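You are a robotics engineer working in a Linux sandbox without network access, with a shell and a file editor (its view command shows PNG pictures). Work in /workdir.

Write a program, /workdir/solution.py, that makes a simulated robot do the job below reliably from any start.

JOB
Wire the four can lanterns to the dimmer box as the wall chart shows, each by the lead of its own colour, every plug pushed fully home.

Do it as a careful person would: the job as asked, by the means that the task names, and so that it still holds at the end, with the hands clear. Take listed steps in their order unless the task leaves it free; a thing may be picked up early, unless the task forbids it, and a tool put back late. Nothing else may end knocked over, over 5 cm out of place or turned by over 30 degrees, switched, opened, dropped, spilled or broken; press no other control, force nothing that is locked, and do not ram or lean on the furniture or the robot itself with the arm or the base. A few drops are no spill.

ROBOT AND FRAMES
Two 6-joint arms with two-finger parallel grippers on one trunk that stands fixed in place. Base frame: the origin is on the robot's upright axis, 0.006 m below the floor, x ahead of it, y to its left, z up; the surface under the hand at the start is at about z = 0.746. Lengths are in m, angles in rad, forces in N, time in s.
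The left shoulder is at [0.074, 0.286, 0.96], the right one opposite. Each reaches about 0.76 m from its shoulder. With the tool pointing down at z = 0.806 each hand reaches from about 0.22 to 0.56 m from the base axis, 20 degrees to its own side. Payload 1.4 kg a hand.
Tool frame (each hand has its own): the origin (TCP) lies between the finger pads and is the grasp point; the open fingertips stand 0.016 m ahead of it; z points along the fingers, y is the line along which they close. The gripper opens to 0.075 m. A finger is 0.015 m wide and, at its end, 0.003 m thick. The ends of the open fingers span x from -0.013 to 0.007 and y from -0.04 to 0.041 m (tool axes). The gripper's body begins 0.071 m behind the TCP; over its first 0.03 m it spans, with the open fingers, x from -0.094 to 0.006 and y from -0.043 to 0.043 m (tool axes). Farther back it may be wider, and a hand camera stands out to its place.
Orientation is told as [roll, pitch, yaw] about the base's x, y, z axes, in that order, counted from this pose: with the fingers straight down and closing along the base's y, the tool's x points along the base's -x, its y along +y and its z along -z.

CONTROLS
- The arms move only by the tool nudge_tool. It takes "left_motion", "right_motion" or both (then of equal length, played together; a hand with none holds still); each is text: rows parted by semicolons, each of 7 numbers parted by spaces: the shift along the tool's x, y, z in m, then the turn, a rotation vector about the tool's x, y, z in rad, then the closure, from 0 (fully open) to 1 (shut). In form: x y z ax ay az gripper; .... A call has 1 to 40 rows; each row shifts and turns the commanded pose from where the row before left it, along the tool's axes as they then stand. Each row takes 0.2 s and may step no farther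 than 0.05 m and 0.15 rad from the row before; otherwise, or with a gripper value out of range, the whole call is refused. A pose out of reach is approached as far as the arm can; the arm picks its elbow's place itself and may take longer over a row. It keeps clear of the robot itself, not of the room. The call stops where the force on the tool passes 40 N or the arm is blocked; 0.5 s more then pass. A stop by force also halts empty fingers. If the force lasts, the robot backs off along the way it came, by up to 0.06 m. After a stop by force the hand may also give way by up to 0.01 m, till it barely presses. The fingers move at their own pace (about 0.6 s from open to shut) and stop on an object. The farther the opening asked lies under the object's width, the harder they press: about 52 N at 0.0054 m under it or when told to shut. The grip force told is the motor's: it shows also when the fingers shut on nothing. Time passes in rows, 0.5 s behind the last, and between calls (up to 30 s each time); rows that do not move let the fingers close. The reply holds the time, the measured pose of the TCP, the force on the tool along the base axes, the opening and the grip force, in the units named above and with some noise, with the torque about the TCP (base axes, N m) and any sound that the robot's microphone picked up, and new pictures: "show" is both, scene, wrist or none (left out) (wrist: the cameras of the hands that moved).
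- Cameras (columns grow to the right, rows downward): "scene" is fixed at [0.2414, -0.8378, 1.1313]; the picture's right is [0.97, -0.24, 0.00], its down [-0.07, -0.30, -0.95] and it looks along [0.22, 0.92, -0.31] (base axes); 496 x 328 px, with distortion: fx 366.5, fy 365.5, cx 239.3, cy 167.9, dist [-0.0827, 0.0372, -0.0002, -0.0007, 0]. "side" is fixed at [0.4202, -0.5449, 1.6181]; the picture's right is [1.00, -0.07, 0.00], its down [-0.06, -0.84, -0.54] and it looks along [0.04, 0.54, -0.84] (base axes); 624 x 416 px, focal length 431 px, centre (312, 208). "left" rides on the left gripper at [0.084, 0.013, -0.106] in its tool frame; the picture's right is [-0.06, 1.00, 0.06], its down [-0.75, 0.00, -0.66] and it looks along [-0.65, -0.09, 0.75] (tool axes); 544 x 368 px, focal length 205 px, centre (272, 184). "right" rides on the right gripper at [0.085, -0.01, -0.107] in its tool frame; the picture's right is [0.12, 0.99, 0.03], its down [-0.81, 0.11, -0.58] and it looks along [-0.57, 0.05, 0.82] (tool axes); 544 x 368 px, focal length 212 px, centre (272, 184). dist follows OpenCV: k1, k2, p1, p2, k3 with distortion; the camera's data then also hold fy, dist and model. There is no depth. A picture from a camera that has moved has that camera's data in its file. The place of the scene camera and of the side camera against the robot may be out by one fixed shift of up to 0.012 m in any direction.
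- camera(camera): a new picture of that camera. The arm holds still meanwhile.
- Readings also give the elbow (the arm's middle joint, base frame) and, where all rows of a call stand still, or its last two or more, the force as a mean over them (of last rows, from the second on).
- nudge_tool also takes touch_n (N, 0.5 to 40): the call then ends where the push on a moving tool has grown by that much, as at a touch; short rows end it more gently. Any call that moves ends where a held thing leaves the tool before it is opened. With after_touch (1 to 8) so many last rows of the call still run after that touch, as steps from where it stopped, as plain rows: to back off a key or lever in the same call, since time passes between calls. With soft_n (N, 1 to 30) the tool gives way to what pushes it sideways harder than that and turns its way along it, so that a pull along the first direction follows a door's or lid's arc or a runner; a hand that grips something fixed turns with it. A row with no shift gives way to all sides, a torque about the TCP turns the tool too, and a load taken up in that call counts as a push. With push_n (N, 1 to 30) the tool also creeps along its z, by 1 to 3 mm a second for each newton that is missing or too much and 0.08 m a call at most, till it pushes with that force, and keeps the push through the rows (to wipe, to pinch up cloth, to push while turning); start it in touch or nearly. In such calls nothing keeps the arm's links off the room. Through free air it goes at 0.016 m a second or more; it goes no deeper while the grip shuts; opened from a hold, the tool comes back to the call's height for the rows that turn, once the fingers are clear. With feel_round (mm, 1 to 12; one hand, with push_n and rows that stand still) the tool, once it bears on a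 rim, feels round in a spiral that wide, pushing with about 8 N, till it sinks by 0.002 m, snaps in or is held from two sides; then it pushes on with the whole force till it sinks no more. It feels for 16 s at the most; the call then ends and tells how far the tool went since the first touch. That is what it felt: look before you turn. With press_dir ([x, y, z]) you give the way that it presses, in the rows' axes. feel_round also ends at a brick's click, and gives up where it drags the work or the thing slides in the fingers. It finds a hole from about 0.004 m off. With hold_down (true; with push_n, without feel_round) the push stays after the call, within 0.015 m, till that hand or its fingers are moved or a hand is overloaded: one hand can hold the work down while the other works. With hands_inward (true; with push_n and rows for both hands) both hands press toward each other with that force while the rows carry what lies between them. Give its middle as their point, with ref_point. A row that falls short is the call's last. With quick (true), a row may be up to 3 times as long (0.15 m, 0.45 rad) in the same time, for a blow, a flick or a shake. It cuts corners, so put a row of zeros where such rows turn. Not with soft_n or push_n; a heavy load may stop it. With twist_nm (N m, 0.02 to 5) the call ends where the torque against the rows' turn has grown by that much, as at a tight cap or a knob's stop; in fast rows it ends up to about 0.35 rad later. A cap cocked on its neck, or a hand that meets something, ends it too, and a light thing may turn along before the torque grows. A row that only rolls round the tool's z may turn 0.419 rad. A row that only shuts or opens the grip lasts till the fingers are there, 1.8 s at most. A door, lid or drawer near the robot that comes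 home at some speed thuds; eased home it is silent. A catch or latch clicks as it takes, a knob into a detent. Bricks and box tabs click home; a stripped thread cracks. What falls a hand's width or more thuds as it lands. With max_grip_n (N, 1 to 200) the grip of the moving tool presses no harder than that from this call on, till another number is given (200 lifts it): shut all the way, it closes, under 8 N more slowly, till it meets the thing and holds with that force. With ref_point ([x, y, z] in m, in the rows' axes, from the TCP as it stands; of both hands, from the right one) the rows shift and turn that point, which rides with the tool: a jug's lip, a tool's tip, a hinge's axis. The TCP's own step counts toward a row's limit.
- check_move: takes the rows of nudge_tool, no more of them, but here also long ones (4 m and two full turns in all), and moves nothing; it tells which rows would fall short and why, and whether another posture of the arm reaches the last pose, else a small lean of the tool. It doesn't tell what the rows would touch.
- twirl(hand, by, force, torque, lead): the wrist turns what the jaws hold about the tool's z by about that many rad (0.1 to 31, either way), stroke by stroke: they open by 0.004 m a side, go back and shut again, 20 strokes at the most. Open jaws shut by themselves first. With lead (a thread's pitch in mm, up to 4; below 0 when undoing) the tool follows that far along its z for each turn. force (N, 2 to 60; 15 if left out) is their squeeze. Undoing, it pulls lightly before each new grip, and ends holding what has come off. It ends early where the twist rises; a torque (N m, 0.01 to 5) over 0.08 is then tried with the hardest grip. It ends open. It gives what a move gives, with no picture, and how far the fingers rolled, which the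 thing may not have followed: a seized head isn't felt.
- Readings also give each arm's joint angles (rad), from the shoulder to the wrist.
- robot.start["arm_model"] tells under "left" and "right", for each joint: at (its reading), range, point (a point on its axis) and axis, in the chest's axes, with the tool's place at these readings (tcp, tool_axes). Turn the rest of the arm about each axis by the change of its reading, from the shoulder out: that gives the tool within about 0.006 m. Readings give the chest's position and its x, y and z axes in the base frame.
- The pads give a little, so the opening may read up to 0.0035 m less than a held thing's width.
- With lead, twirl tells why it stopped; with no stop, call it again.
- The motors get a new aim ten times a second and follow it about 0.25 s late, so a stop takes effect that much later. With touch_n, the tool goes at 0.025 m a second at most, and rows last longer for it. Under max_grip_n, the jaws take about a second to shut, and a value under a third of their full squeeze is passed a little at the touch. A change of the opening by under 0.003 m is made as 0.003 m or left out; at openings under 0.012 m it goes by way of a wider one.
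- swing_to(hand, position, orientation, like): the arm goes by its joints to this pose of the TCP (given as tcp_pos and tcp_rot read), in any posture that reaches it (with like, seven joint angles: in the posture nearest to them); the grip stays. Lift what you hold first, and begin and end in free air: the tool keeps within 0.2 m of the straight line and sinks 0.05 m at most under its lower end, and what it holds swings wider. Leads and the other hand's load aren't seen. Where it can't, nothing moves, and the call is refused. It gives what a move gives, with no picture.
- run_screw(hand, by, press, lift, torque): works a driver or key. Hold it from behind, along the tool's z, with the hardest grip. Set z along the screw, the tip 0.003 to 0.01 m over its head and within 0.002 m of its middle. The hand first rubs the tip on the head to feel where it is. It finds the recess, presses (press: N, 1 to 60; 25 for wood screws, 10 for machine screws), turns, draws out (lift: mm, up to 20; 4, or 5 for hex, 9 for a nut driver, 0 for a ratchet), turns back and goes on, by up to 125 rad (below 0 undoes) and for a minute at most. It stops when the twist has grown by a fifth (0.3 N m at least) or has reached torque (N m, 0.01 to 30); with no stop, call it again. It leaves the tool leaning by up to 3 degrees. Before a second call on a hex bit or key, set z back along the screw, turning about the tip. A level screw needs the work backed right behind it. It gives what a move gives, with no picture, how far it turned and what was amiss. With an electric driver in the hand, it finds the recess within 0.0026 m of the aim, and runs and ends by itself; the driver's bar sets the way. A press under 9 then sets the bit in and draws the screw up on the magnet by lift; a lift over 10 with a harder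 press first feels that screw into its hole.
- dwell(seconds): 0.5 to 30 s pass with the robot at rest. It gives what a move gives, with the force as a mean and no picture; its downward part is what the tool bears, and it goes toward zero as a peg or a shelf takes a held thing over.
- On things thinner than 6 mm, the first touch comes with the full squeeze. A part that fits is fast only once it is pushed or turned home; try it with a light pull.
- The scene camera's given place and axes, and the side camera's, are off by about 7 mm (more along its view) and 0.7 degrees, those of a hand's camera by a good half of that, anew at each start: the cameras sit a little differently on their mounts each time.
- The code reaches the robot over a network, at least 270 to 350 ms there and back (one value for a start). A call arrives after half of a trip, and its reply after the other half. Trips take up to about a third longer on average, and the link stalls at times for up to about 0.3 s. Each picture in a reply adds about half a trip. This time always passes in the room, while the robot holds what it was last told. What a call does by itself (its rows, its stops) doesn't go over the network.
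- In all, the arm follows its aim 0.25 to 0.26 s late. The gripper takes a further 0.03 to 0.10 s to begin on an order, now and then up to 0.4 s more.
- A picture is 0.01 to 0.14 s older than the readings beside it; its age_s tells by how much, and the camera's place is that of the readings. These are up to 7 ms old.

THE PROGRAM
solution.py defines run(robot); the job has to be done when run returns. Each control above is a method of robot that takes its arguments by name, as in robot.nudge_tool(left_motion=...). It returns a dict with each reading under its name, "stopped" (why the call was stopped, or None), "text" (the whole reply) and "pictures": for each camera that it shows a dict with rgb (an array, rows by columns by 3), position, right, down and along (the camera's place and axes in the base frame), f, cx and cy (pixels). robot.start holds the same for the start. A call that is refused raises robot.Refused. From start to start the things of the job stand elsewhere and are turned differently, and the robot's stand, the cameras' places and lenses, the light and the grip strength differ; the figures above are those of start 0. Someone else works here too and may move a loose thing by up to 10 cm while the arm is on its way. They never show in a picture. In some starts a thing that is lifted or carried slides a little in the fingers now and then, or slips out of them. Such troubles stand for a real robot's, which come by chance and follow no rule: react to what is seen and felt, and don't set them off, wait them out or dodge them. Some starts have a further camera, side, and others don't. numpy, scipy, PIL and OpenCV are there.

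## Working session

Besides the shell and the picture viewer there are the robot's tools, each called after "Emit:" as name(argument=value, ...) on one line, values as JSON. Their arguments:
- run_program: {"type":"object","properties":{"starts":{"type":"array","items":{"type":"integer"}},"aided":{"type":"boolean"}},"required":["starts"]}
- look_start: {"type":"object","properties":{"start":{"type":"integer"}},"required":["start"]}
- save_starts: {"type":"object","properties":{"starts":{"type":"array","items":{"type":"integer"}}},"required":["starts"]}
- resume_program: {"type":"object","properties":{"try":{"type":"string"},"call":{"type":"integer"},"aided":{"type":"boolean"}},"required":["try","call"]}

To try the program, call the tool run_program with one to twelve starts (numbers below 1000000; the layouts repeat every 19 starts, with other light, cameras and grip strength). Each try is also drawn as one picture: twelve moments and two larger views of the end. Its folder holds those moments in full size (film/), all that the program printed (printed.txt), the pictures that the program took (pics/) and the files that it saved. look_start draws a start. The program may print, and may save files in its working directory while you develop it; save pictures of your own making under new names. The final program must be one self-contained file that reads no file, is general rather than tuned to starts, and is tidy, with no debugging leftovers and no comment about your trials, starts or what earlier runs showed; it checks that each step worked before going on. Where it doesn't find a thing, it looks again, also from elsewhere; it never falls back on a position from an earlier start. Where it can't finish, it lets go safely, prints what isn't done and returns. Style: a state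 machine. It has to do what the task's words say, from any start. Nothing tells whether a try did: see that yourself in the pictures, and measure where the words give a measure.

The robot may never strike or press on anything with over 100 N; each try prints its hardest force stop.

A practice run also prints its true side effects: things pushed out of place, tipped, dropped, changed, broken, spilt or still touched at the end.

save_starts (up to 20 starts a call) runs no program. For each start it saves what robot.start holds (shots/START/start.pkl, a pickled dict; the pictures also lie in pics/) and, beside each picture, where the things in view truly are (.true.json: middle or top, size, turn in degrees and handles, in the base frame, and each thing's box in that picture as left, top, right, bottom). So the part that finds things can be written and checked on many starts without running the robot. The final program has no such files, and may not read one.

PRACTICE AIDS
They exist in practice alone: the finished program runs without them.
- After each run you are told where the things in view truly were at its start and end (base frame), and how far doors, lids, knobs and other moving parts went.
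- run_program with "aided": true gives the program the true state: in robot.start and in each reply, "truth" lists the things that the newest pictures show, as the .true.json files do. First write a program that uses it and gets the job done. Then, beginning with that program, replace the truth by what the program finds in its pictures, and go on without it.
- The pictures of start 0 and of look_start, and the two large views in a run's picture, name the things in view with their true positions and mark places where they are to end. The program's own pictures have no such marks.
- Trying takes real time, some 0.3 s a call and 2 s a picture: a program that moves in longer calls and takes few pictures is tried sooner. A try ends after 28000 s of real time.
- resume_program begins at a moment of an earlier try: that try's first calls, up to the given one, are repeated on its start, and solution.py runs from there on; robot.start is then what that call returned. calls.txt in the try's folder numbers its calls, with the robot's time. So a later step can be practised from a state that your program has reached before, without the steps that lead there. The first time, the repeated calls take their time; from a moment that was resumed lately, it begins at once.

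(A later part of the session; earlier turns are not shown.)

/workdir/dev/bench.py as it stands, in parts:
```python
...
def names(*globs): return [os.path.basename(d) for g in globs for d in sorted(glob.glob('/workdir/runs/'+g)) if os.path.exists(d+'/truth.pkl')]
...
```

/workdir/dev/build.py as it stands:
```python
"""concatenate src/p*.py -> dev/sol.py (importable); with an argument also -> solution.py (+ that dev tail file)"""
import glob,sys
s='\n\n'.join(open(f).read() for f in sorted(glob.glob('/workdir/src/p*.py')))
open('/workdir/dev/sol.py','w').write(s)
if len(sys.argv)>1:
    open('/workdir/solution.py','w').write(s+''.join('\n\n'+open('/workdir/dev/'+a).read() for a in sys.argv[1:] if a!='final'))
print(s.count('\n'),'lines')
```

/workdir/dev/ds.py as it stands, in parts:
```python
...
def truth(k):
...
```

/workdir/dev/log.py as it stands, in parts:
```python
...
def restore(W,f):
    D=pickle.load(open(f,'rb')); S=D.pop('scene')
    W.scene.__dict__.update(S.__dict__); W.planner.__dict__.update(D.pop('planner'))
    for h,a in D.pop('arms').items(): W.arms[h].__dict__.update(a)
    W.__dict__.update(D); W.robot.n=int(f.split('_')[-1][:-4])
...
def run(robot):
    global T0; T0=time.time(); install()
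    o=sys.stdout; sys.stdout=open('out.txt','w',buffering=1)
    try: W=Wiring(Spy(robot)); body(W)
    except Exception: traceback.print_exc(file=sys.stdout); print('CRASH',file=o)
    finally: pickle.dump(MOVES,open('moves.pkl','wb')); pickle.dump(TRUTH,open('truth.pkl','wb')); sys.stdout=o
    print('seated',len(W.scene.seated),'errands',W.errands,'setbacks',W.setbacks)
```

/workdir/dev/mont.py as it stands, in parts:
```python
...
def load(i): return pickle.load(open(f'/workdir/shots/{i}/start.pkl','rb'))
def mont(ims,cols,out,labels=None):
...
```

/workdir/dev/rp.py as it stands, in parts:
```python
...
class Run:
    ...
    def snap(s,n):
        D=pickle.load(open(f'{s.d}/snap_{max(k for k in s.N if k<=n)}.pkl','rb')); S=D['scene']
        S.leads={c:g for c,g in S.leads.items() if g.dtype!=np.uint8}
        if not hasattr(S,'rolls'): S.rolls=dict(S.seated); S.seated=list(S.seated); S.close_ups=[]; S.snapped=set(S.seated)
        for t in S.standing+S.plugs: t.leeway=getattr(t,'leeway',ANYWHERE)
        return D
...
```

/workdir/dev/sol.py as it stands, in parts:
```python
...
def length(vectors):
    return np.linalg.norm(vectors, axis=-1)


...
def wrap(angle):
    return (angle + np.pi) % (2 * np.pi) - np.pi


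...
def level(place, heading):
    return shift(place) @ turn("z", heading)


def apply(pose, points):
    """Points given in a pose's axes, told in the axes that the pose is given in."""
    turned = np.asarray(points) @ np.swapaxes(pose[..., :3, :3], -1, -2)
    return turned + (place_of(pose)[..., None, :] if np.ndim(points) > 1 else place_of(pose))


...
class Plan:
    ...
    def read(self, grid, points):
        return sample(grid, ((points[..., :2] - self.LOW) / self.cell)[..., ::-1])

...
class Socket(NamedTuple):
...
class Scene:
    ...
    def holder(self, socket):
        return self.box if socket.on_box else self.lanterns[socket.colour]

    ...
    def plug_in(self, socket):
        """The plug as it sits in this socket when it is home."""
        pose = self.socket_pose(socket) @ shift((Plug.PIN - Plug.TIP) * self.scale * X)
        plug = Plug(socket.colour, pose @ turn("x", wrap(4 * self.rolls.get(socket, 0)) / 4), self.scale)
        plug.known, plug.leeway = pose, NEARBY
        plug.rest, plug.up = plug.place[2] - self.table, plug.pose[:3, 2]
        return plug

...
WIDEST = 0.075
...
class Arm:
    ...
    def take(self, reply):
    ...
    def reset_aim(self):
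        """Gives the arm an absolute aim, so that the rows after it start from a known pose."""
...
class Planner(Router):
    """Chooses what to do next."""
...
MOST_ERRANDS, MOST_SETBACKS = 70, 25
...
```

```bash
cd /workdir && cat src/p3_things.py && cat dev/mont.py && ls runs/066_start1143/pics/*.png | tail -32 | xargs -n1 basename | tr '\n' ' '
```

```text
# ---------------------------------------------------------------- the things on the table

ANYWHERE, NEARBY, UNMOVED = (0.02, 0.2), (0.004, 0.04), (0.0007, 0.007)  # how far a thing may be shifted and turned
MARK_NOISE, EDGE_NOISE = 0.3, 0.6  # in pixels


@dataclass
class Sighting:
    """Points of a thing, each seen to lie on the line through a pixel across a normal."""
    view: View
    thing: object
    points: np.ndarray
    pixels: np.ndarray
    normals: np.ndarray
    noise: float
    missed: int = 0  # how many more should have been seen

    @classmethod
    def of_points(cls, view, thing, points, pixels, noise, missed=0):
        return cls(view, thing, np.reshape(points, (-1, 3)).repeat(2, 0), np.reshape(pixels, (-1, 2)).repeat(2, 0),
                   np.tile(np.eye(2), (len(points), 1)), noise, 2 * missed)

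    def errors(self):
        seen = self.view.project(apply(self.thing.frame, self.points))
        return np.nan_to_num(((self.pixels - seen) * self.normals).sum(1))


def block_edges(half):
    """Points along the edges of a block, and for each the normals of the two faces that meet there."""
    points, normals = [], []
    for k, i, j in itertools.product(range(3), (-1, 1), (-1, 1)):
        along, first, second = np.roll(np.eye(3), -k, 0) * [[1], [i], [j]]
        for part in (-0.7, -0.25, 0.25, 0.7):
            points.append((along * part + first + second) * half)
            normals.append((first, second))
    return np.array(points), np.array(normals)


class Thing:
    """A rigid thing. Its x is the way that a plug is pushed in, its z is up; sizes are those at scale 1."""

    SOLIDS = ()  # upright prisms: half depth, half width, radius added all round, bottom, top
    REST = 0.0  # the height of its origin over the table
    GIVE = (0.0007, 0.008)  # how far its height and its tilt may differ from lying flat
    WIDTHS = (0, 0)  # between what openings the fingers stop on it
    SQUEEZE = 200  # how hard they may press it

    def __init__(self, colour, pose, scale):
        self.colour, self.pose, self.scale = colour, pose, scale
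        self.known, self.leeway = None, ANYWHERE  # its pose as earlier pictures had it, and how sure that is
        self.rest, self.up = self.REST * scale, Z

    def __str__(self):
        return f"{self.colour} {type(self).__name__.lower()}"

    @property
    def place(self):
        return place_of(self.pose)

    @property
    def heading(self):
        return heading_of(self.pose)

    @property
    def frame(self):
        return self.pose @ np.diag([self.scale] * 3 + [1])

    @property
    def whereabouts(self):
        return self.colour, *np.round(self.place[:2] / 0.04)

    def footprint(self, margin=0.0):
        """Points all round its foot, in its own axes."""
        depth, width = np.multiply(self.SOLIDS[0][:2], self.scale) + margin
        corners = [(depth * i, width * j, 0) for i, j in ((1, 1), (1, -1), (-1, -1), (-1, 1), (1, 1))]
        return np.vstack([np.linspace(a, b, 6, endpoint=False) for a, b in itertools.pairwise(corners)])

    def expect(self, leeway):
        self.known, self.leeway = self.pose, leeway

    def socket(self, number):
        return self.pose @ shift(self.marks(number)[0].middle * self.scale)

    def hulls(self):
        round_about = np.exp(1j * (np.arange(16) + 0.5) * np.pi / 8)
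        return [apply(self.frame, [(np.sign(a.real) * dx + r * a.real, np.sign(a.imag) * dy + r * a.imag, z)
                                   for a in round_about for z in (bottom, top)])
                for dx, dy, r, bottom, top in self.SOLIDS]

    def distance(self, points):
        local = apply(np.linalg.inv(self.frame), points)
        x, y, z = abs(local[..., 0]), abs(local[..., 1]), local[..., 2]
        least = np.inf
        for dx, dy, r, _, top in self.SOLIDS:
            least = np.minimum(least, corner_distance(corner_distance(x - dx, y - dy) - r, z - top))
        return least * self.scale

    def doubt(self, table):
        """The shift and turn to where it would be expected without pictures, and how sure each of them is."""
        known = self.pose if self.known is None else self.known
        (slide, swing), (sink, tilt) = self.leeway, self.GIVE
        return ([*(place_of(known) - self.place)[:2], table + self.rest - self.place[2],
                 *np.cross(self.pose[:3, 2], self.up)[:2], wrap(heading_of(known) - self.heading)],
                [slide, slide, sink, tilt, tilt, swing])

    def agreed(self, sightings):
        """Those of its points that were seen where its model has them."""
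        return [point for s in sightings if s.thing is self for point in s.points[abs(s.errors()) < 1.8]]

    def missing(self, sightings, enough, share):
        """Whether enough of its points were looked for, and less than this share of them was found."""
        sought = sum(len(s.points) + s.missed for s in sightings if s.thing is self)
        return sought >= enough and len(self.agreed(sightings)) < share * sought

    def confirmed(self, sightings):
        return not self.missing(sightings, 10, 0.55)

    def mark_sightings(self, view, marks, reach, hidden):
        points, pixels, missed = [], [], 0
        covered = widen(hidden, 4)
        for mark in marks:
            pixel, likeness = view.find_mark(mark, self.frame, reach, hidden)
            middle, normal = apply(self.frame, mark.middle), self.pose[:3, :3] @ np.cross(mark.across, mark.up)
            if likeness > 0.72:
                points.append(mark.middle)
                pixels.append(pixel)
            elif unit(view.eye - middle) @ normal > max(0.45, 1.6 * length(view.eye - middle)):
                missed += view.inside(view.project(middle), 20) and sample(covered, view.project(middle[None]))[0] == 0
        return [Sighting.of_points(view, self, points, pixels, MARK_NOISE, missed)]

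    def edge_sightings(self, view, points, outward, reach, hidden, dark=False):
        world = apply(self.frame, points)
        start, normals = view.project(world), view.edge_normals(world, outward @ self.pose[:3, :3].T)
        sought = view.inside(start) & (sample(hidden, start) < 0.5)
        if not sought.any():
            return []
        span = np.clip(reach * view.focal / view.depth(world).mean(), 3, 30)
        found, pixels = (view.find_dark_edges(start, normals, span) if dark
                         else view.find_colour_edges(self.colour, start, normals, span))
        sought &= ~found | (sample(hidden, pixels + 2 * normals) < 0.5) & view.inside(pixels)
        found &= sought
        missed = 0 if dark else (sought & ~found).sum()
        return [Sighting(view, self, points[found], pixels[found], normals[found], EDGE_NOISE, missed)]

    def outline(self, view, half, rounding, middle=0):
        """Points on the outline of a block with rounded edges, and the way outward at each."""
        points, normals = block_edges(half - rounding)
        facing = np.einsum("ijk,ik->ij", normals, apply(np.linalg.inv(self.frame), view.eye) - middle - points)
        outward, seen = unit(np.einsum("ij,ijk->ik", abs(facing[:, ::-1]), normals)), facing.prod(1) < 0
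        return (middle + points + outward * rounding)[seen], outward[seen]


def corner_distance(a, b):
    """The signed distance from a corner, given those from its two faces."""
    return np.where((a > 0) & (b > 0), np.sqrt(a * a + b * b), np.maximum(a, b))


class Can(Thing):
    """A lantern as long as it is not known which way it faces."""

    RADIUS, HEIGHT, PAINT = 0.0306, 0.167, (0.0632, 0.1637)
    SOLIDS = ((0.041, 0.041, 0, 0, 0.061), (0, 0, 0.0315, 0.061, HEIGHT))

    def sightings(self, view, reach, hidden):
        x, y, _ = apply(np.linalg.inv(self.frame), view.eye)
        edge = np.arccos(min(0.99, self.RADIUS / np.hypot(x, y)))
        low, high = self.PAINT
        spots = [(side * edge, z, 0) for side in (-1, 1) for z in np.linspace(low + 0.01, high - 0.01, 7)]
        spots += [(a * edge, z, up) for z, up in ((low, -1), (high, 1)) for a in np.linspace(-0.6, 0.6, 5)]
        angle, height, up = np.array(spots).T[..., None]
        radial = np.cos(angle + np.arctan2(y, x)) * X + np.sin(angle + np.arctan2(y, x)) * Y
        return self.edge_sightings(view, radial * self.RADIUS + height * Z, np.where(up, up * Z, radial), reach, hidden)


class Lantern(Can):
    BASE, WEIGHT = np.array([0.041, 0.041, 0.029]), 10.5
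    WIDTHS, SQUEEZE = (0.05, 0.068), 30
    RING = Mark(np.array([-0.041, 0, 0.0385]), -Y, Z, 0.016,
                lambda u, v: 0.5 + 0.5 * (disc(0.0118, u, v) - disc(0.0063, u, v) - disc(0.003, u, v)))

    def marks(self, _):
        return [self.RING]

    def sightings(self, view, reach, hidden):
        points, outward = self.outline(view, self.BASE, 0.002, 0.032 * Z)
        upper, covered = points[:, 2] > 0.015, hidden | widen(view.coloured | view.cover(self.hulls()[1:]), 2)
        return (super().sightings(view, reach, hidden)
                + self.edge_sightings(view, points[upper], outward[upper], reach, covered, dark=True)
                + self.mark_sightings(view, [self.RING], reach, hidden | widen(view.coloured, 1)))


class Box(Thing):
    HEIGHT, PITCH = 0.077, 0.03655
    SOLIDS = ((0.048, 0.082, 0, 0, HEIGHT),)
    GIVE = (0.0015, 0.02)

    def __str__(self):
        return "dimmer box"

    def marks(self, number):
        """An outlet's hole, the digit over it and the digit on the top."""
        y = (2.5 - number) * self.PITCH
        return [Mark(np.array([-0.048, y, 0.0383]), -Y, Z, 0.008, lambda u, v: 1 - disc(0.003, u, v)),
                Mark(np.array([-0.048, y, 0.0614]), -Y, Z, 0.012,
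                     lambda u, v: digit_print(number, u / 0.0196, v / 0.0196)),
                Mark(np.array([-0.0289, y, self.HEIGHT]), -Y, X, 0.0155,
                     lambda u, v: digit_print(number, u / 0.0238, v / 0.0238))]

    def sightings(self, view, reach, hidden):
        marks = [mark for number in STROKES for mark in self.marks(number)]
        return self.mark_sightings(view, marks, reach, hidden | widen(view.coloured, 1))

    def confirmed(self, sightings):
        """Whether each of its digits was seen in its place, and more than once."""
        digits = Counter(y for _, y, z in self.agreed(sightings)[::2] if z > 0.05)
        return sum(count > 1 for count in digits.values()) == len(STROKES)


class Plug(Thing):
    HALF, ROUNDING = np.array([0.0128, 0.0059, 0.0059]), 0.0012
    TIP, TAIL, PIN = 0.0228, 0.0228, 0.009
    SOLIDS = ((TAIL, 0.006, 0, -0.006, 0.006),)
    REST = 0.006
    GIVE = (0.0008, 0.05)
    WIDTHS = (0.008, 0.0175)
    ON_EDGE = 0.014  # from this width on it is held by two edges
    REVERSED = -6  # below this sense it lies the other way round

    @property
    def end(self):
        """Where its lead ends."""
        return apply(self.frame, -self.TAIL * X)

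    def sightings(self, view, reach, hidden):
        return self.edge_sightings(view, *self.outline(view, self.HALF, self.ROUNDING), reach, hidden)

    def sense(self, view, hidden):
        """Above zero if the view shows its colour at its tail and not at its pin, the more so the nearer it is."""
        along = np.array([-0.021, -0.019, -0.017, 0.017, 0.019, 0.021])
        pixels = view.project(apply(self.frame, np.outer(along, X)))
        body = view.cover([apply(self.frame, CORNERS * self.HALF)])
        votes = -np.sign(along) * (sample(view.masks[self.colour], pixels) - 0.4)
        return votes @ sample(~(hidden | widen(body, 1)), pixels) / length(self.place - view.eye) ** 2


class Piece(Thing):
    """A short piece of a lead. Its origin is as high as a plug's, so that the same grips fit."""

    SOLIDS = ((0.01, 0.002, 0, -0.006, 0),)
    REST = Plug.REST
    WIDTHS, SQUEEZE = (0.0006, 0.0048), 15

    def __init__(self, colour, pose, scale, end):
        super().__init__(colour, pose, scale)
        self.end = end
import pickle,sys,cv2,numpy as np
def load(i): return pickle.load(open(f'/workdir/shots/{i}/start.pkl','rb'))
def mont(ims,cols,out,labels=None):
    h=max(i.shape[0] for i in ims); w=max(i.shape[1] for i in ims)
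    rows=(len(ims)+cols-1)//cols
    M=np.zeros((rows*h,cols*w,3),np.uint8)
    for k,i in enumerate(ims):
        if i.ndim==2: i=np.dstack([i]*3)
        i=np.ascontiguousarray(i).copy()
        if labels: cv2.putText(i,str(labels[k]),(4,16),0,0.55,(255,0,255),2)
        M[k//cols*h:k//cols*h+i.shape[0],k%cols*w:k%cols*w+i.shape[1]]=i
    cv2.imwrite(out,M[...,::-1])
if __name__=='__main__':
    S=[load(i) for i in range(19)]
    for c in ['scene','side','left','right']:
        mont([s['pictures'][c]['rgb'] for s in S[:9]],3,f'view/{c}_a.png',list(range(9)))
        mont([s['pictures'][c]['rgb'] for s in S[9:]],3,f'view/{c}_b.png',list(range(9,19)))
688_right.png 693_right.png 721_right.png 724_right.png 726_right.png 728_left.png 730_left.png 732_left.png 737_right.png 741_right.png 748_right.png 750_right.png 752_right.png 780_right.png 782_right.png 784_right.png 786_left.png 788_left.png 790_left.png 792_right.png 794_right.png 797_right.png 800_left.png 802_left.png 804_left.png 810_right.png 836_right.png 838_right.png 840_right.png 842_left.png 844_left.png 846_left.png 
```

```bash
cd /workdir/dev && cat > crop.py <<'E'
"""crop.py run x y z half n... : crops of raw pictures around a world point"""
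import sys,glob,json,cv2,numpy as np
from mont import mont
d='/workdir/runs/'+sys.argv[1]; P=np.array(sys.argv[2:5],float); half=float(sys.argv[5]); ims=[];N=[]
for n in sys.argv[6:]:
    f=glob.glob(f'{d}/pics/{int(n):03d}_*.png')[0]; J=json.load(open(f[:-4]+'.json')); im=cv2.imread(f)[...,::-1]
    v=P-J['position']; z=v@J['along']; c=np.array([J['cx']+J['f']*(v@J['right'])/z,J['cy']+J['f']*(v@J['down'])/z]); w=max(half*J['f']/z,25); s=150/w
    ims.append(cv2.warpAffine(im,np.array([[-s,0,150+s*c[0]],[0,-s,150+s*c[1]]]),(300,300),flags=cv2.INTER_CUBIC)); N.append(n)
mont(ims,5,'/workdir/view/a.png',N)
E
python3 crop.py 066_start1143 0.43 -0.32 0.78 0.08 748 750 752 780 782 784 792 794 797 810 836 838 840 842 844
```

```text
(no output)
```

View /workdir/view/a.png

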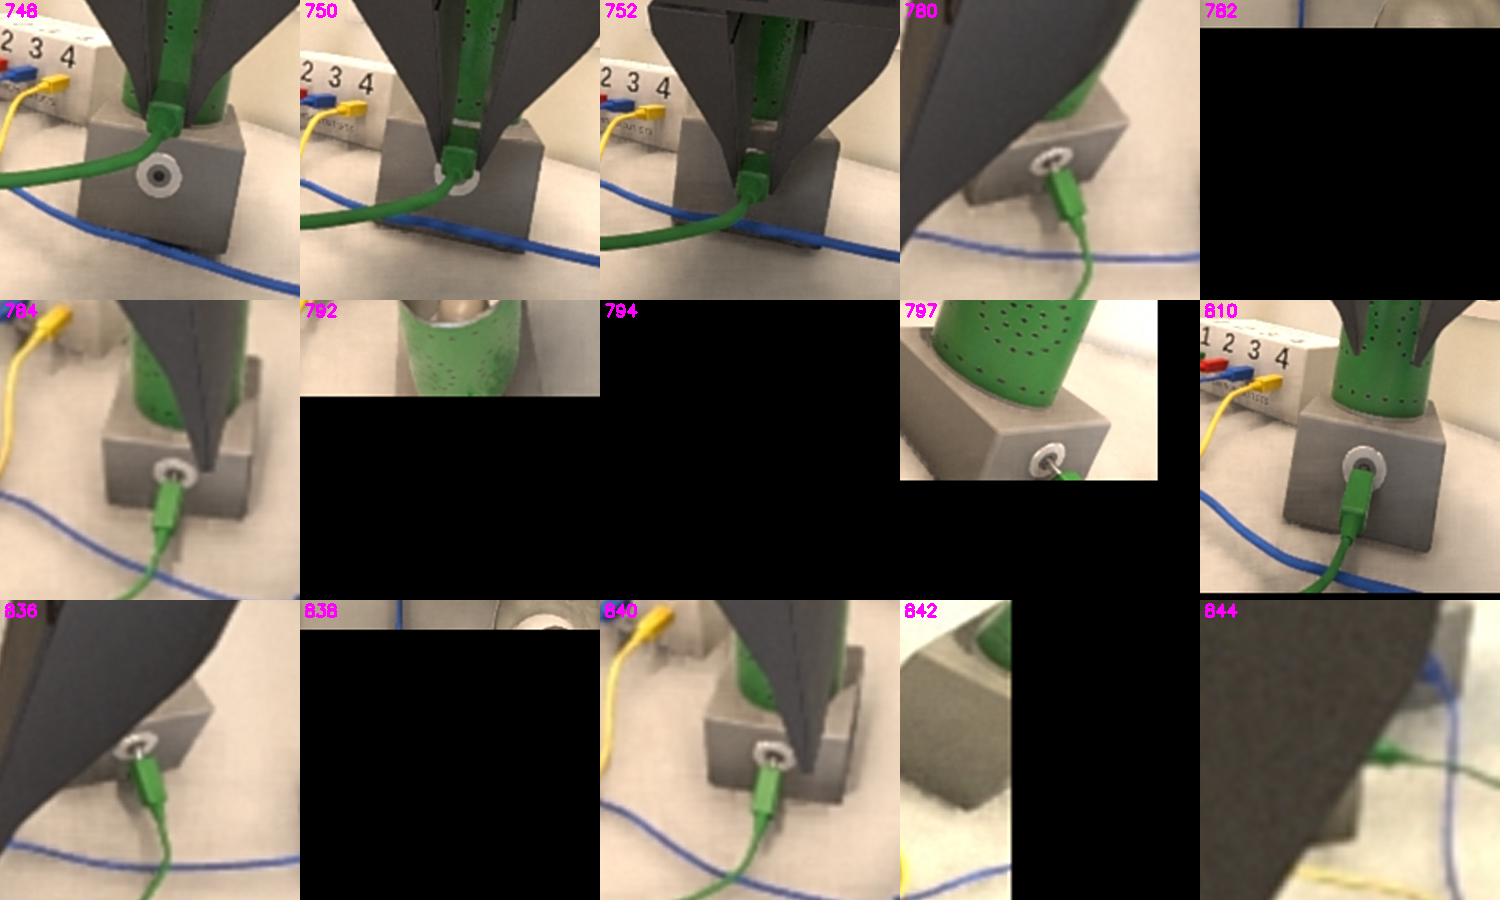

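```bash
cd /workdir/dev && cat bench.py | head -30; ls ../runs | sed 's/_start.*//' | sort | uniq -c | tail -25 | tr '\n' ';'; cat > t_droop.py <<'E'
"""true pose of seated plugs in every look, first look after each push"""
from bench import *
import sys
for name in names(*sys.argv[1:]):
    R=Run(name); T=pickle.load(open(R.d+'/truth.pkl','rb')); last={}
    L=open(R.d+'/out.txt').read().split('\n')
    for n in [int(l[1:].split(']')[0]) for l in L if l.endswith(' choose')]:
        S=R.snap(n)['scene']; ks=[k for k in sorted(T) if k<=n][-6:]; P={}; pl={}
        for k in ks:
            for t in T[k] or []:
                if 'plug' in t['name']: pl[t['name'],*np.round(np.array(t['centre'][:2])/.02)]=t
                P[t['name']]=t
        s=np.mean([t['size'][2] for m,t in P.items() if 'lantern' in m])/.167
        for so in S.seated:
            try: h=P['dimmer box' if so.on_box else so.colour+' can lantern']
            except KeyError: continue
            hd=np.radians(h['yaw']); hd+=round(wrap(S.holder(so).heading-hd)/(np.pi/2))*np.pi/2
            c=[t for t in pl.values() if t['name'].startswith(so.colour)]
            if not c: continue
            t=min(c,key=lambda t:length(t['centre']-S.plug_in(so).place)); l=apply(np.linalg.inv(level(h['centre'],hd)),t['centre'])
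            g=(-l[0]-s*((.048 if so.on_box else .041)+.0138))*1000; dz=(l[2]+(0 if so.on_box else .045*s))*1000
            key=(so in S.snapped,round(g/2))
            if (so not in S.snapped or g>1.2 or abs(dz)>1.5) and last.get(so)!=key:
                print(name[:3],name[-3:],n,so.colour[0]+'LB'[so.on_box],'snap' if so in S.snapped else '----',f"gap {g:.1f} dz {dz:.1f} tilt {t['tilt']} read {S.shallow.get(so,0)*1000:.1f}")
            last[so]=key
E
python3 t_droop.py '050*' '051*' '052*' '055*' '061*'
```

```text
"""all logged LOOKs with truth. looks(glob) yields (Run, n, call numbers of views, truth poses in my frame, true plugs)"""
from rp import *
import re,os
from multiprocessing import Pool
cv2.setNumThreads(1)
def looks(name):
    R=Run(name); T=pickle.load(open(R.d+'/truth.pkl','rb'))
    st=[(int(m[1]),m[2]) for m in re.finditer(r'^\[(\d+)\] t\d+ r\d+ (\w+)',open(R.d+'/out.txt').read(),re.M)]
    G=None; P={}; out=[]
    for (n,a),(m,b) in itertools.pairwise(st):
        if a=='look' and b=='choose':
            ks=[k for k in sorted(R.M) if n<k<=m]; plugs={}
            for k in ks:
                for t in T[k]:
                    if 'lantern' in t['name'] or 'box' in t['name']: P[t['name'].split()[0].replace('dimmer','box')]=t
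                    elif 'plug' in t['name']: plugs[t['name'],*np.round(np.array(t['centre'])/.004)]=t
            if G is None:
                S=R.snap(m)['scene']; a=np.array([t.place[:2]@(1,1j) for t in S.standing]); b=np.array([np.array(P[t.colour]['centre'][:2])@(1,1j) for t in S.standing])
                k=((a-a.mean())*(b-b.mean()).conj()).sum()/(abs(b-b.mean())**2).sum(); G=k,a.mean()-k*b.mean(); tz=min(P[c]['foot_top_z'][0] for c in COLOURS)
                off={t.colour:round(wrap(t.heading-np.radians(P[t.colour]['yaw']))/(np.pi/2))*np.pi/2 for t in S.standing}
            f=lambda c:(lambda z:np.array([z.real,z.imag,c[2]-tz]))(G[0]*(np.array(c[:2])@(1,1j))+G[1])
            out.append((n,m,ks,{c:(f(t['centre']),np.radians(t['yaw'])+off[c]+np.angle(G[0])) for c,t in P.items()},[(t['name'].split()[0],f(t['centre']),t['tilt']) for t in plugs.values()]))
    return R,out
def errs(S,P): return {t.colour:(length((t.place-P[t.colour][0])[:2])*1000,np.degrees(wrap(t.heading-P[t.colour][1]))) for t in S.standing}
def bad(E,d=6,a=5): return ' '.join(f'{c}:{e[0]:.0f}/{e[1]:.0f}' for c,e in E.items() if e[0]>d or abs(e[1])>a)
def names(*globs): return [os.path.basename(d) for g in globs for d in sorted(glob.glob('/workdir/runs/'+g)) if os.path.exists(d+'/truth.pkl')]
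def pmap(f,items):
    with Pool(2) as p: return p.map(f,items,1)
      1 042;      1 043;      1 044;      1 045;      1 046;      1 047;      1 048;      1 049;     12 050;     12 051;     12 052;      1 053;      1 054;     12 055;      1 056;      1 057;      1 058;      1 059;      1 060;     12 061;      1 062;      1 063;      1 064;      1 065;     10 066;050 191 371 gB ---- gap 0.6 dz -1.0 tilt 92 read 1.2
050 191 394 gB snap gap 0.1 dz -2.0 tilt 94 read 0.0
050 192 167 bL ---- gap 2.8 dz -1.8 tilt 94 read 3.1
050 192 193 bL snap gap 0.7 dz -1.8 tilt 94 read 0.0
050 194 222 gB snap gap 0.2 dz -2.0 tilt 91 read 0.0
050 194 397 yB snap gap 0.8 dz 2.0 tilt 89 read 0.0
050 194 453 gB snap gap 0.3 dz -2.0 tilt 91 read 0.0
050 194 453 yB snap gap 2.0 dz 2.0 tilt 89 read 0.0
050 194 453 rB ---- gap 1.6 dz -1.0 tilt 91 read 1.9
050 194 518 gB snap gap 1.2 dz 0.0 tilt 88 read 0.0
050 194 645 yL ---- gap 4.8 dz 1.9 tilt 87 read 3.6
050 197 374 gL ---- gap 3.2 dz -1.6 tilt 93 read 3.2
050 197 401 gL snap gap -0.1 dz -1.6 tilt 94 read 0.0
050 198 254 bL snap gap 0.3 dz -1.6 tilt 94 read 0.0
050 201 384 rL snap gap 1.4 dz -0.5 tilt 91 read 0.0
050 208 579 gB snap gap 1.5 dz -1.0 tilt 92 read 0.0
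051 384 251 gB snap gap 0.6 dz -2.0 tilt 90 read 0.0
051 384 335 yB snap gap 2.0 dz 1.0 tilt 91 read 0.0
051 384 406 yB snap gap 0.8 dz 3.0 tilt 88 read 0.0
051 384 454 yB snap gap 1.8 dz 3.0 tilt 88 read 0.0
051 384 496 yB snap gap -0.1 dz 3.0 tilt 87 read 0.0
051 384 749 bL ---- gap 2.3 dz 0.9 tilt 87 read 2.1
051 386 888 bL snap gap 1.5 dz -0.7 tilt 91 read 0.0
051 386 952 yB snap gap 1.3 dz 0.0 tilt 89 read 0.0
052 571 526 yL snap gap 0.6 dz 1.7 tilt 86 read 0.0
052 572 277 yL snap gap 1.4 dz -0.8 tilt 94 read 0.0
052 576 446 yL snap gap 0.6 dz -1.7 tilt 92 read 0.0
052 576 610 gL snap gap 0.6 dz -1.7 tilt 92 read 0.0
052 577 866 rL ---- gap 5.7 dz -2.6 tilt 96 read 5.9
052 578 307 bL snap gap 0.9 dz -1.6 tilt 93 read 0.0
052 578 389 yL snap gap 1.4 dz -1.6 tilt 92 read 0.0
052 578 470 gB snap gap 1.4 dz 0.0 tilt 90 read 0.0
052 581 302 rL snap gap 1.8 dz -0.5 tilt 89 read 0.0
052 582 141 gB ---- gap 0.7 dz -1.0 tilt 92 read 1.8
052 582 249 gL snap gap 9.3 dz 16.3 tilt 69 read 0.0
052 582 293 gL snap gap 8.4 dz 16.3 tilt 68 read 0.0
052 588 623 gB snap gap 2.0 dz 1.0 tilt 92 read 0.0
052 588 688 gL snap gap 1.3 dz 1.4 tilt 86 read 0.0
055 762 412 rL snap gap 1.3 dz 0.2 tilt 88 read 0.0
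055 762 412 yL ---- gap 5.3 dz -0.8 tilt 92 read 5.1
055 764 443 gB snap gap 1.5 dz -1.0 tilt 91 read 0.0
055 764 504 yB snap gap -0.4 dz 2.0 tilt 90 read 0.0
055 764 626 gB snap gap 1.9 dz -1.0 tilt 91 read 0.0
055 764 626 rB snap gap 1.3 dz -1.0 tilt 93 read 0.0
055 765 316 yL snap gap 0.6 dz 1.7 tilt 87 read 0.0
055 766 302 yL snap gap 0.6 dz -1.7 tilt 93 read 0.0
055 767 183 bB snap gap 1.0 dz 2.0 tilt 86 read 0.0
055 767 470 rB snap gap 0.9 dz 2.0 tilt 86 read 0.0
055 767 521 gB snap gap 1.2 dz -1.0 tilt 93 read 0.0
055 768 527 rL snap gap 1.2 dz -1.6 tilt 93 read 0.0
055 772 212 gB snap gap 1.7 dz 0.0 tilt 89 read 0.0
055 772 765 bL snap gap 1.5 dz 0.3 tilt 88 read 0.0
055 778 658 yB snap gap 1.6 dz -1.0 tilt 93 read 0.0
055 778 897 yL snap gap 1.3 dz -0.6 tilt 92 read 0.0
061 950 568 gL snap gap 0.1 dz -1.9 tilt 93 read 0.0
061 953 534 rL snap gap 1.4 dz -0.6 tilt 92 read 0.0
061 955 266 yL ---- gap 5.2 dz -0.3 tilt 92 read 4.8
061 955 365 yB ---- gap 2.5 dz -1.0 tilt 93 read 2.4
061 955 468 gB ---- gap 5.9 dz -3.0 tilt 96 read 5.3
061 955 567 gB ---- gap 1.5 dz -1.0 tilt 93 read 1.5
061 955 666 rB ---- gap 3.4 dz -1.0 tilt 92 read 3.2
061 955 773 bL ---- gap 5.2 dz -0.3 tilt 92 read 5.3
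061 955 824 bL ---- gap 3.0 dz -1.3 tilt 94 read 2.4
061 955 952 bB ---- gap 7.3 dz 0.0 tilt 90 read 7.7
061 955 1051 gL ---- gap 6.8 dz -0.3 tilt 91 read 6.4
061 955 1102 gL ---- gap 1.7 dz -1.3 tilt 94 read 1.8
061 959 241 yL snap gap -0.1 dz -1.5 tilt 92 read 0.0
061 959 345 rL snap gap 0.3 dz -1.5 tilt 93 read 0.0
061 959 501 bL snap gap 0.3 dz -1.5 tilt 93 read 0.0
061 962 252 gL ---- gap 4.4 dz -0.7 tilt 92 read 4.5
061 962 286 gL snap gap 1.3 dz -0.7 tilt 93 read 0.0
061 964 624 rL snap gap 1.2 dz -0.4 tilt 90 read 0.0
061 968 407 gB ---- gap 1.6 dz 0.0 tilt 89 read 2.0
061 968 724 yL snap gap 0.6 dz -1.6 tilt 93 read 0.0
```

```bash
cd /workdir && cp solution.py final_066.py && rm -rf src_066 && cp -r src src_066 && python3 dev/build.py log.py
```

```text
2311 lines
```

Emit:
run_program(starts=[1143,1144], aided=true)

```text
start 1143: the program ran to its end; ended at 1691 s after 673 calls; force stops 0; side effects: none; picture: runs/067_start1143/film.png
truly, at the start (base frame, m): green lead middle [0.206, -0.007, 0.738]; green plug middle [0.319, 0.179, 0.742], turned -64.0 degrees; green plug middle [0.202, -0.216, 0.742], turned -108.0 degrees; red lead middle [0.326, -0.125, 0.738]; red plug middle [0.318, 0.08, 0.742], turned -58.0 degrees; red plug middle [0.226, -0.309, 0.742], turned -90.0 degrees; blue lead middle [0.357, -0.004, 0.738]; blue plug middle [0.344, 0.222, 0.742], turned -136.0 degrees; blue plug middle [0.335, -0.232, 0.742], turned 4.0 degrees; yellow lead middle [0.36, -0.12, 0.738]; yellow plug middle [0.381, 0.108, 0.742], turned 159.0 degrees; yellow plug middle [0.333, -0.347, 0.742], turned -16.0 degrees; green can lantern middle [0.455, -0.264, 0.816], turned -67.0 degrees; yellow can lantern middle [0.499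, 0.02, 0.816], turned -92.0 degrees; blue can lantern middle [0.42, -0.467, 0.816], turned -151.0 degrees; red can lantern middle [0.491, 0.195, 0.816], turned -113.0 degrees
truly, at the end (base frame, m): green lead middle [0.387, -0.159, 0.767]; green plug middle [0.488, -0.079, 0.772], turned -46.0 degrees; green plug middle [0.404, -0.285, 0.774], turned -53.0 degrees; red lead middle [0.398, 0.043, 0.763]; red plug middle [0.444, 0.214, 0.772], turned 67.0 degrees; red plug middle [0.49, -0.113, 0.772], turned 150.0 degrees; blue lead middle [0.371, -0.227, 0.75]; blue plug middle [0.492, -0.149, 0.772], turned -52.0 degrees; blue plug middle [0.394, -0.421, 0.772], turned -152.0 degrees; yellow lead middle [0.374, -0.106, 0.748]; yellow plug middle [0.455, 0.021, 0.772], turned 7.0 degrees; yellow plug middle [0.493, -0.184, 0.773], turned 93.0 degrees; blue can lantern middle [0.42, -0.468, 0.816], turned -151.0 degrees; green can lantern middle [0.453, -0.264, 0.816], turned -68.0 degrees; red can lantern middle [0.494, 0.194, 0.816], turned -113.0 degrees; dimmer box middle [0.55, -0.128, 0.773], turned -87.0 degrees
seated 8 errands 13 setbacks 3

start 1144: the program ran to its end; ended at 1938 s after 746 calls; force stops 0; side effects: none; picture: runs/067_start1144/film.png
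truly, at the start (base frame, m): green lead middle [0.356, -0.007, 0.745]; green plug middle [0.336, 0.206, 0.748], turned -68.0 degrees; green plug middle [0.397, -0.213, 0.748], turned -41.0 degrees; red lead middle [0.406, -0.07, 0.745]; red plug middle [0.493, 0.126, 0.748], turned -138.0 degrees; red plug middle [0.319, -0.274, 0.748], turned -87.0 degrees; blue lead middle [0.471, -0.007, 0.744]; blue plug middle [0.442, 0.221, 0.748], turned 169.0 degrees; blue plug middle [0.5, -0.234, 0.748], turned -84.0 degrees; yellow lead middle [0.486, -0.195, 0.744]; yellow plug middle [0.532, 0.029, 0.748], turned 73.0 degrees; yellow plug middle [0.442, -0.421, 0.748], turned 177.0 degrees; dimmer box middle [0.528, -0.107, 0.782], turned -100.0 degrees; blue can lantern middle [0.535, -0.443, 0.823], turned -101.0 degrees; green can lantern middle [0.602, -0.301, 0.823], turned -92.0 degrees; red can lantern middle [0.599, 0.177, 0.823], turned -96.0 degrees
truly, at the end (base frame, m): green lead middle [0.459, -0.178, 0.759]; green plug middle [0.559, -0.074, 0.779], turned 67.0 degrees; green plug middle [0.548, -0.299, 0.779], turned -161.0 degrees; red lead middle [0.481, 0.047, 0.767]; red plug middle [0.559, 0.176, 0.779], turned 85.0 degrees; red plug middle [0.558, -0.109, 0.779], turned 88.0 degrees; blue lead middle [0.457, -0.248, 0.764]; blue plug middle [0.557, -0.145, 0.779], turned -178.0 degrees; blue plug middle [0.482, -0.432, 0.779], turned -98.0 degrees; yellow lead middle [0.469, -0.08, 0.759]; yellow plug middle [0.589, 0.036, 0.779], turned -97.0 degrees; yellow plug middle [0.555, -0.18, 0.779], turned 90.0 degrees; blue can lantern middle [0.535, -0.443, 0.823], turned -101.0 degrees; green can lantern middle [0.602, -0.301, 0.823], turned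 -92.0 degrees
seated 8 errands 15 setbacks 0
```

```bash
cd /workdir && ls dev/*.py | xargs -n1 basename | tr '\n' ' '; cat dev/x8.py | head -30; cat dev/lg.sh; bash dev/lg.sh 067_start1143 067_start1144 | grep -v '^    gaps.*[^f]$' | cut -c1-200; ls runs/067_start1143/snap* runs/067_start1144/snap* | xargs -n1 basename | sort -t_ -k2 -n | tail -8
```

```text
bench.py build.py crop.py draw.py ds.py ed.py err.py fit0.py fit1.py fit2.py judge.py kin.py layouts.py log.py maps.py mont.py mp.py mv.py ov.py pics.py pz.py rp.py sol.py t1.py t2.py t3.py t_air.py t_arr.py t_cal.py t_cal2.py t_chart.py t_chart2.py t_col.py t_cov.py t_droop.py t_foreign.py t_fr.py t_glance.py t_hand.py t_handy.py t_held.py t_lift.py t_line.py t_line2.py t_look.py t_loop.py t_mv.py t_next.py t_pick.py t_plan.py t_rise.py t_snap.py t_stat.py t_survey.py t_sv.py t_tail.py t_tex.py t_thin.py t_tip.py t_trace.py t_views.py t_wide.py t_y.py t_y2.py tips.py truth.py x1.py x1p.py x2.py x3.py x4.py x5.py x6.py x7.py x8.py xl.py zoom.py def x_twist(W,f,yaw=0,pitch=0,tw=TWIST,y0=0,p0=0):
    b=W.reached(); k=np.arange(19)
    poses=shift(W.mouth[:3,1:3]@b[1:])@W.plug_at(b[0],0,tw*np.sin(k*np.pi/3))
    M=W.mouth@shift(b-.003*X); env=np.minimum(1,np.minimum(k,18-k)/2)
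    poses=M@turn('z',y0+env*yaw*np.sin(k*np.pi/2.25))@turn('y',p0+env*pitch*np.cos(k*np.pi/2.25))@np.linalg.inv(M)@poses
    W.arm.press(poses,W.tip,np.tile([*f,0][:3],(19,1))@[W.mouth[:3,0],-Z,W.mouth[:3,1]])
    print(f,yaw,pitch,tw,y0,p0,'d',(W.reached()-b)*1000,'rot',np.degrees(rotation_of(np.linalg.inv(W.mouth)@W.arm.tool@W.held)),true(W),'SNAP'*W.arm.snapped,file=LOG)
def true(W):
    T=W.robot.camera(camera=W.arm.hand)['truth']; s=W.errand.socket; sc=W.scene.scale
    H=[t for t in T if t['name'].startswith('dimmer' if s.on_box else s.colour+' can')][0]
    M=level((*H['centre'][:2],H['centre'][2]+(0 if s.on_box else -.045*sc)),np.radians(H['yaw']+90))@shift(np.array((-.048,(2.5-W.scene.chart[s.colour])*.03655,0) if s.on_box else (-.041,0,0))*sc)
    p=min([t for t in T if t['name']==s.colour+' plug'],key=lambda t:length(t['centre']-place_of(M)))
    return f"true {apply(np.linalg.inv(M),p['centre'])*1000+(22.8*sc,0,0)} tilt {p['tilt']} H {H['centre'][:2]} {H['yaw']}"
def body(W):
    global LOG; LOG=open('x.txt','w',buffering=1)
    restore(W,'/workdir/runs/061_start955/snap_407.pkl')
    for a in W.arms.values(): a.take(W.robot.start)
    W.line_up(); W.find_face(); print(W.find_hole(),true(W),file=LOG)
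    for f,k in SEQ:
        x_twist(W,f,**k)
        if W.arm.snapped: break
#!/bin/bash
# compact log
for r in "$@"; do for d in /workdir/runs/$r; do echo "== $(basename $d)"
grep -v -E '\] t[0-9]+ r[0-9]+ (find_face|withdraw|pick|let_go|lay|recover|choose|find_hole|push_home|lift_lantern|line_up|look|survey|read_chart)|^    (held|twist|from|shut|sway 8|sway 24 2)|^    tip.*\] $|^The chart|^Not done|^  File|^ +[~^]|^    (try:|def |state =|r=f)|stops so far|\] t[0-9]+ r[0-9]+ (lower|back_off)|! [0-9]+ stopped' $d/out.txt | python3 -c "
import sys,re
for l in sys.stdin:
    l=l.rstrip()
    if l==globals().get('last'): continue
    last=l
    if l.startswith('    carry') and max(abs(float(x)) for x in l.split('lag [')[1][:-1].split())<7: continue
    if l.startswith('    gaps') and all(abs(float(x))<2 for x in l.split()[3::2]): continue
    if 'heard: snap' in l: print(' SNAP',end=''); continue
    l=l.replace(' hd -0','').replace(' hd 0','').replace(' roll 0.0 ',' ').replace(' open 0.032','').replace(' lean 0.78','').replace('.0,',',').replace('.0]',']')
    print('\n'+l[:170],end='')
print()"; done; done
== 067_start1143

 => 58 left green plug [312 179] 54 -> gB cost 1.09 SNAP
 => 110 right blue plug [337 222] 111 -> bB cost 1.23 SNAP
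 => 161 right yellow plug [ 326 -346] -98 -> yB cost 1.24 lean 0.86 roll -0.25 open 0.034 skew [0.  0.  0.2] SNAP
 => 215 right yellow plug [374 122] 100 -> yL cost 0.39 lean 0.70
    sway 24 1.5 [ 2.  -0.5  2.1]
    sway 24 1.5 [ 1.4 -0.7 -0.3] SNAP
    update 6 ['yellow [ 8.8 -0.7] 1'] True
 => 266 right blue plug [ 294 -292] -133 -> ([280, -440], -114) cost 1.52 lean 0.50 hd 180
 => 308 right blue plug [ 282 -444] -112 -> bL cost 0.35 SNAP
 => 357 right red plug [310  83] 126 -> rL cost 1.71 lean 0.70 roll 0.75 SNAP
 => 416 left red plug [ 243 -129] -97 -> rB cost 0.62 lean 0.86 SNAP
 => 469 right green plug [ 200 -200] -106 -> ([260, -380], -73) cost 2.03 lean 0.10 hd 180
   ! 473 right hand out of reach, approached as far as the arm can: row 9 (row 9: the arm would meet the robot's body; short by 0.004 m and 0.0 rad)
PICK: the right arm stopped: it could not go that far
 => 503 right green plug [ 200 -200] -106 -> ([260, -380], -74) cost 2.51 lean 0.10 hd 180
   ! 507 right hand out of reach, approached as far as the arm can: row 9 (row 9: the arm would meet the robot's body; short by 0.004 m and 0.017 rad)
PICK: the right arm stopped: it could not go that far
 => 537 right green plug [ 200 -200] -106 -> ([260, -380], -74) cost 3.00 lean 0.10 hd 180
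   ! 541 right hand out of reach, approached as far as the arm can: row 10 (row 10: the arm would meet the robot's body; short by 0.003 m and 0.0 rad)
PICK: the right arm stopped: it could not go that far
 => 571 left green plug [ 200 -200] -106 -> ([380, -160], 7) cost 3.53 lean 0.50 open 0.021 skew [-0.3  0.   0. ]
 => 615 right green plug [ 371 -163] -5 -> gL cost -0.38 SNAP
[671] t1688 r2099 finish
All four lanterns are wired.
== 067_start1144

 => 58 right yellow lantern [690 -67] -6 -> ([645, 33], -6) cost 3.18 lean 1.00 hd 30 open 0.075
    carry [66] lag [1.8 8.4 9.1]
 => 84 right dimmer box [ 534 -101] -9 -> ([596, -111], -9) cost -0.88 lean 0.88 open 0.075
[84] t222 r167 shove_box
    update 6 ['box [28.6 -5.4] 0'] False
 => 122 right dimmer box [ 564 -107] -9 -> ([614, -115], -9) cost -0.88 lean 0.88 open 0.075
[122] t337 r272 shove_box
    update 6 ['box [21.9 -4.1] -0'] False
 => 161 right dimmer box [ 587 -111] -9 -> ([634, -118], -9) cost -0.88 lean 0.88 open 0.075
[161] t451 r376 shove_box
    update 6 ['box [16.5 -2.8] -0'] False
 => 200 right green plug [340 207] 66 -> gB cost 1.14 SNAP
 => 248 right green plug [ 411 -229] -83 -> gL cost 0.53 open 0.034 skew [0.  0.  0.2] SNAP
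 => 299 right yellow plug [ 458 -409] -103 -> yB cost 0.96
    update 6 ['box [ 6.8 -3.3] 5'] True
 => 363 left yellow plug [ 550 -166] -6 -> yB cost 0.41 lean 0.86 roll -0.5 open 0.022
[363] t992 r1073 regrip SNAP
    update 6 ['box [ 7.4 -0.5] 5'] True
 => 399 right blue plug [447 186] 102 -> bB cost 1.36 lean 0.86 SNAP
 => 450 right blue plug [ 534 -259] -104 -> bL cost 0.60 open 0.034 skew [0.  0.  0.4] SNAP
 => 503 right red plug [501 103] 93 -> rL cost 1.31 roll 0.75 SNAP
    update 6 ['red [12.1 -3. ] 3'] True
 => 560 left yellow plug [536  17] 112 -> ([340, 140], 152) cost 1.74 lean 0.50 hd 180
 => 599 right yellow plug [342 137] 124 -> yL cost 0.95 roll 0.25 SNAP
 => 651 left red piece [448  31] -99 -> ([520, 160], -100) cost 3.37 lean 0.10
 => 689 left red plug [469 -67] -125 -> rB cost -0.10 lean 0.86 roll -0.25 open 0.034 skew [0.  0.  0.2]
    sway 24 1.5 [2.6 1.  2.4]
    sway 24 1.5 [ 2.   0.9 -0.1] SNAP
[744] t1935 r2516 finish
All four lanterns are wired.
snap_651.pkl
snap_657.pkl
snap_671.pkl
snap_675.pkl
snap_689.pkl
snap_696.pkl
snap_730.pkl
snap_744.pkl
```

```bash
cd /workdir/dev && cat > x9.py <<'E'
def body(W):
    restore(W,SNAP); W.robot.n=0; S=W.scene; W.planner=Planner(S); W.errand=None; W.errands=W.setbacks=0; W.snags.clear(); W.alarms.clear()
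    for a in W.arms.values(): a.take(W.robot.start); a.closure=1-a.opening/WIDEST; a.reset_aim()
    for s in OUT: S.rolls.pop(Socket(*s)); S.seated.remove(Socket(*s))
    for s in OUT+UNSNAPPED: S.snapped.discard(Socket(*s))
    W.run()
E
cat > x9p.py <<'E'
SNAP='/workdir/runs/067_start1143/snap_671.pkl'; OUT=[]; UNSNAPPED=[('green',False)]; MOST_ERRANDS=3
E
python3 build.py log.py x9.py x9p.py; awk '{printf "%s:%s:%s ", $1,int($2),substr($4,1,1)}' ../runs/066_start1144/calls.txt | tail -c 2600; ls ../runs/066_start1144/pics/*.png | tail -75 | xargs -n1 basename | sed 's/.png//;s/_left/L/;s/_right/R/' | tr '\n' ' '
```

```text
2311 lines
3:n 428:1085:n 429:1087:n 430:1089:n 431:1089:c 432:1094:n 433:1094:c 434:1098:n 435:1099:c 436:1103:n 437:1104:c 438:1108:n 439:1109:c 440:1113:n 441:1113:c 442:1120:s 443:1121:s 444:1122:n 445:1128:n 446:1129:c 447:1132:n 448:1133:n 449:1135:n 450:1136:c 451:1138:n 452:1141:n 453:1143:n 454:1145:n 455:1146:n 456:1148:n 457:1149:c 458:1151:n 459:1151:c 460:1153:n 461:1154:c 462:1156:n 463:1159:n 464:1165:n 465:1171:n 466:1178:n 467:1184:n 468:1190:n 469:1192:n 470:1193:n 471:1195:n 472:1198:n 473:1200:n 474:1202:n 475:1204:n 476:1206:n 477:1208:n 478:1210:n 479:1212:n 480:1213:n 481:1215:n 482:1217:n 483:1217:c 484:1222:n 485:1222:c 486:1227:n 487:1227:c 488:1231:n 489:1232:c 490:1236:n 491:1236:c 492:1241:n 493:1241:c 494:1250:s 495:1251:s 496:1252:n 497:1258:n 498:1259:c 499:1262:n 500:1263:n 501:1266:n 502:1266:c 503:1268:n 504:1271:n 505:1273:n 506:1275:n 507:1277:n 508:1279:n 509:1280:n 510:1281:c 511:1283:n 512:1284:c 513:1286:n 514:1286:c 515:1288:n 516:1291:n 517:1297:n 518:1302:n 519:1307:n 520:1312:n 521:1314:n 522:1315:n 523:1317:n 524:1319:n 525:1321:n 526:1324:n 527:1326:n 528:1328:n 529:1330:n 530:1331:n 531:1333:n 532:1335:n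 533:1337:n 534:1337:c 535:1342:n 536:1342:c 537:1346:n 538:1347:c 539:1351:n 540:1351:c 541:1356:n 542:1356:c 543:1361:n 544:1361:c 545:1370:s 546:1371:s 547:1373:n 548:1378:n 549:1378:c 550:1381:n 551:1383:n 552:1385:n 553:1385:c 554:1388:n 555:1390:n 556:1392:n 557:1394:n 558:1396:n 559:1396:c 560:1398:s 561:1399:s 562:1402:n 563:1404:n 564:1406:n 565:1407:s 566:1408:s 567:1415:n 568:1416:n 569:1422:n 570:1425:n 571:1427:n 572:1429:n 573:1431:n 574:1433:n 575:1435:n 576:1437:n 577:1439:n 578:1440:n 579:1441:c 580:1445:n 581:1446:c 582:1450:n 583:1450:c 584:1455:n 585:1455:c 586:1460:n 587:1460:c 588:1464:n 589:1465:c 590:1473:n 591:1473:c 592:1476:n 593:1477:c 594:1482:n 595:1482:c 596:1488:n 597:1491:n 598:1492:c 599:1495:n 600:1495:c 601:1500:n 602:1501:c 603:1506:n 604:1518:s 605:1519:s 606:1523:n 607:1523:c 608:1528:n 609:1528:c 610:1532:n 611:1532:c 612:1537:n 613:1537:c 614:1542:n 615:1542:c 616:1546:n 617:1547:c 618:1554:n 619:1555:c 620:1558:n 621:1558:c 622:1563:n 623:1564:c 624:1569:n 625:1573:n 626:1573:c 627:1576:n 628:1577:c 629:1582:n 630:1582:c 631:1587:n 632:1599:s 633:1600:s 634:1604:n 635:1604:c 636:1609:n 637:1609:c 638:1613:n 639:1614:c 640:1618:n 641:1618:c 642:1623:n 643:1623:c 644:1628:n 645:1628:c 646:1636:n 647:1636:c 648:1640:n 649:1640:c 650:1645:n 651:1646:c 652:1651:n 653:1654:n 654:1655:c 655:1658:n 656:1659:c 657:1664:n 658:1664:c 659:1669:n 660:1681:s 661:1682:s 662:1684:n 663:1685:n 421L 444L 446L 448L 451R 453R 455R 460L 484L 486L 488L 490R 492R 494R 499R 504R 511R 513R 515R 538R 540R 542R 544L 546L 548L 554R 558R 566R 568R 570R 591R 593R 595R 597L 599L 601L 606R 610R 617R 637R 639R 641R 643L 645L 647L 650L 652L 654L 657R 659R 661R 666R 668R 670R 672L 674L 676L 679L 681L 683L 686R 688R 690R 695L 697L 699L 701R 703R 705R 707L 710L 712L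 715R 717R 719R 
```

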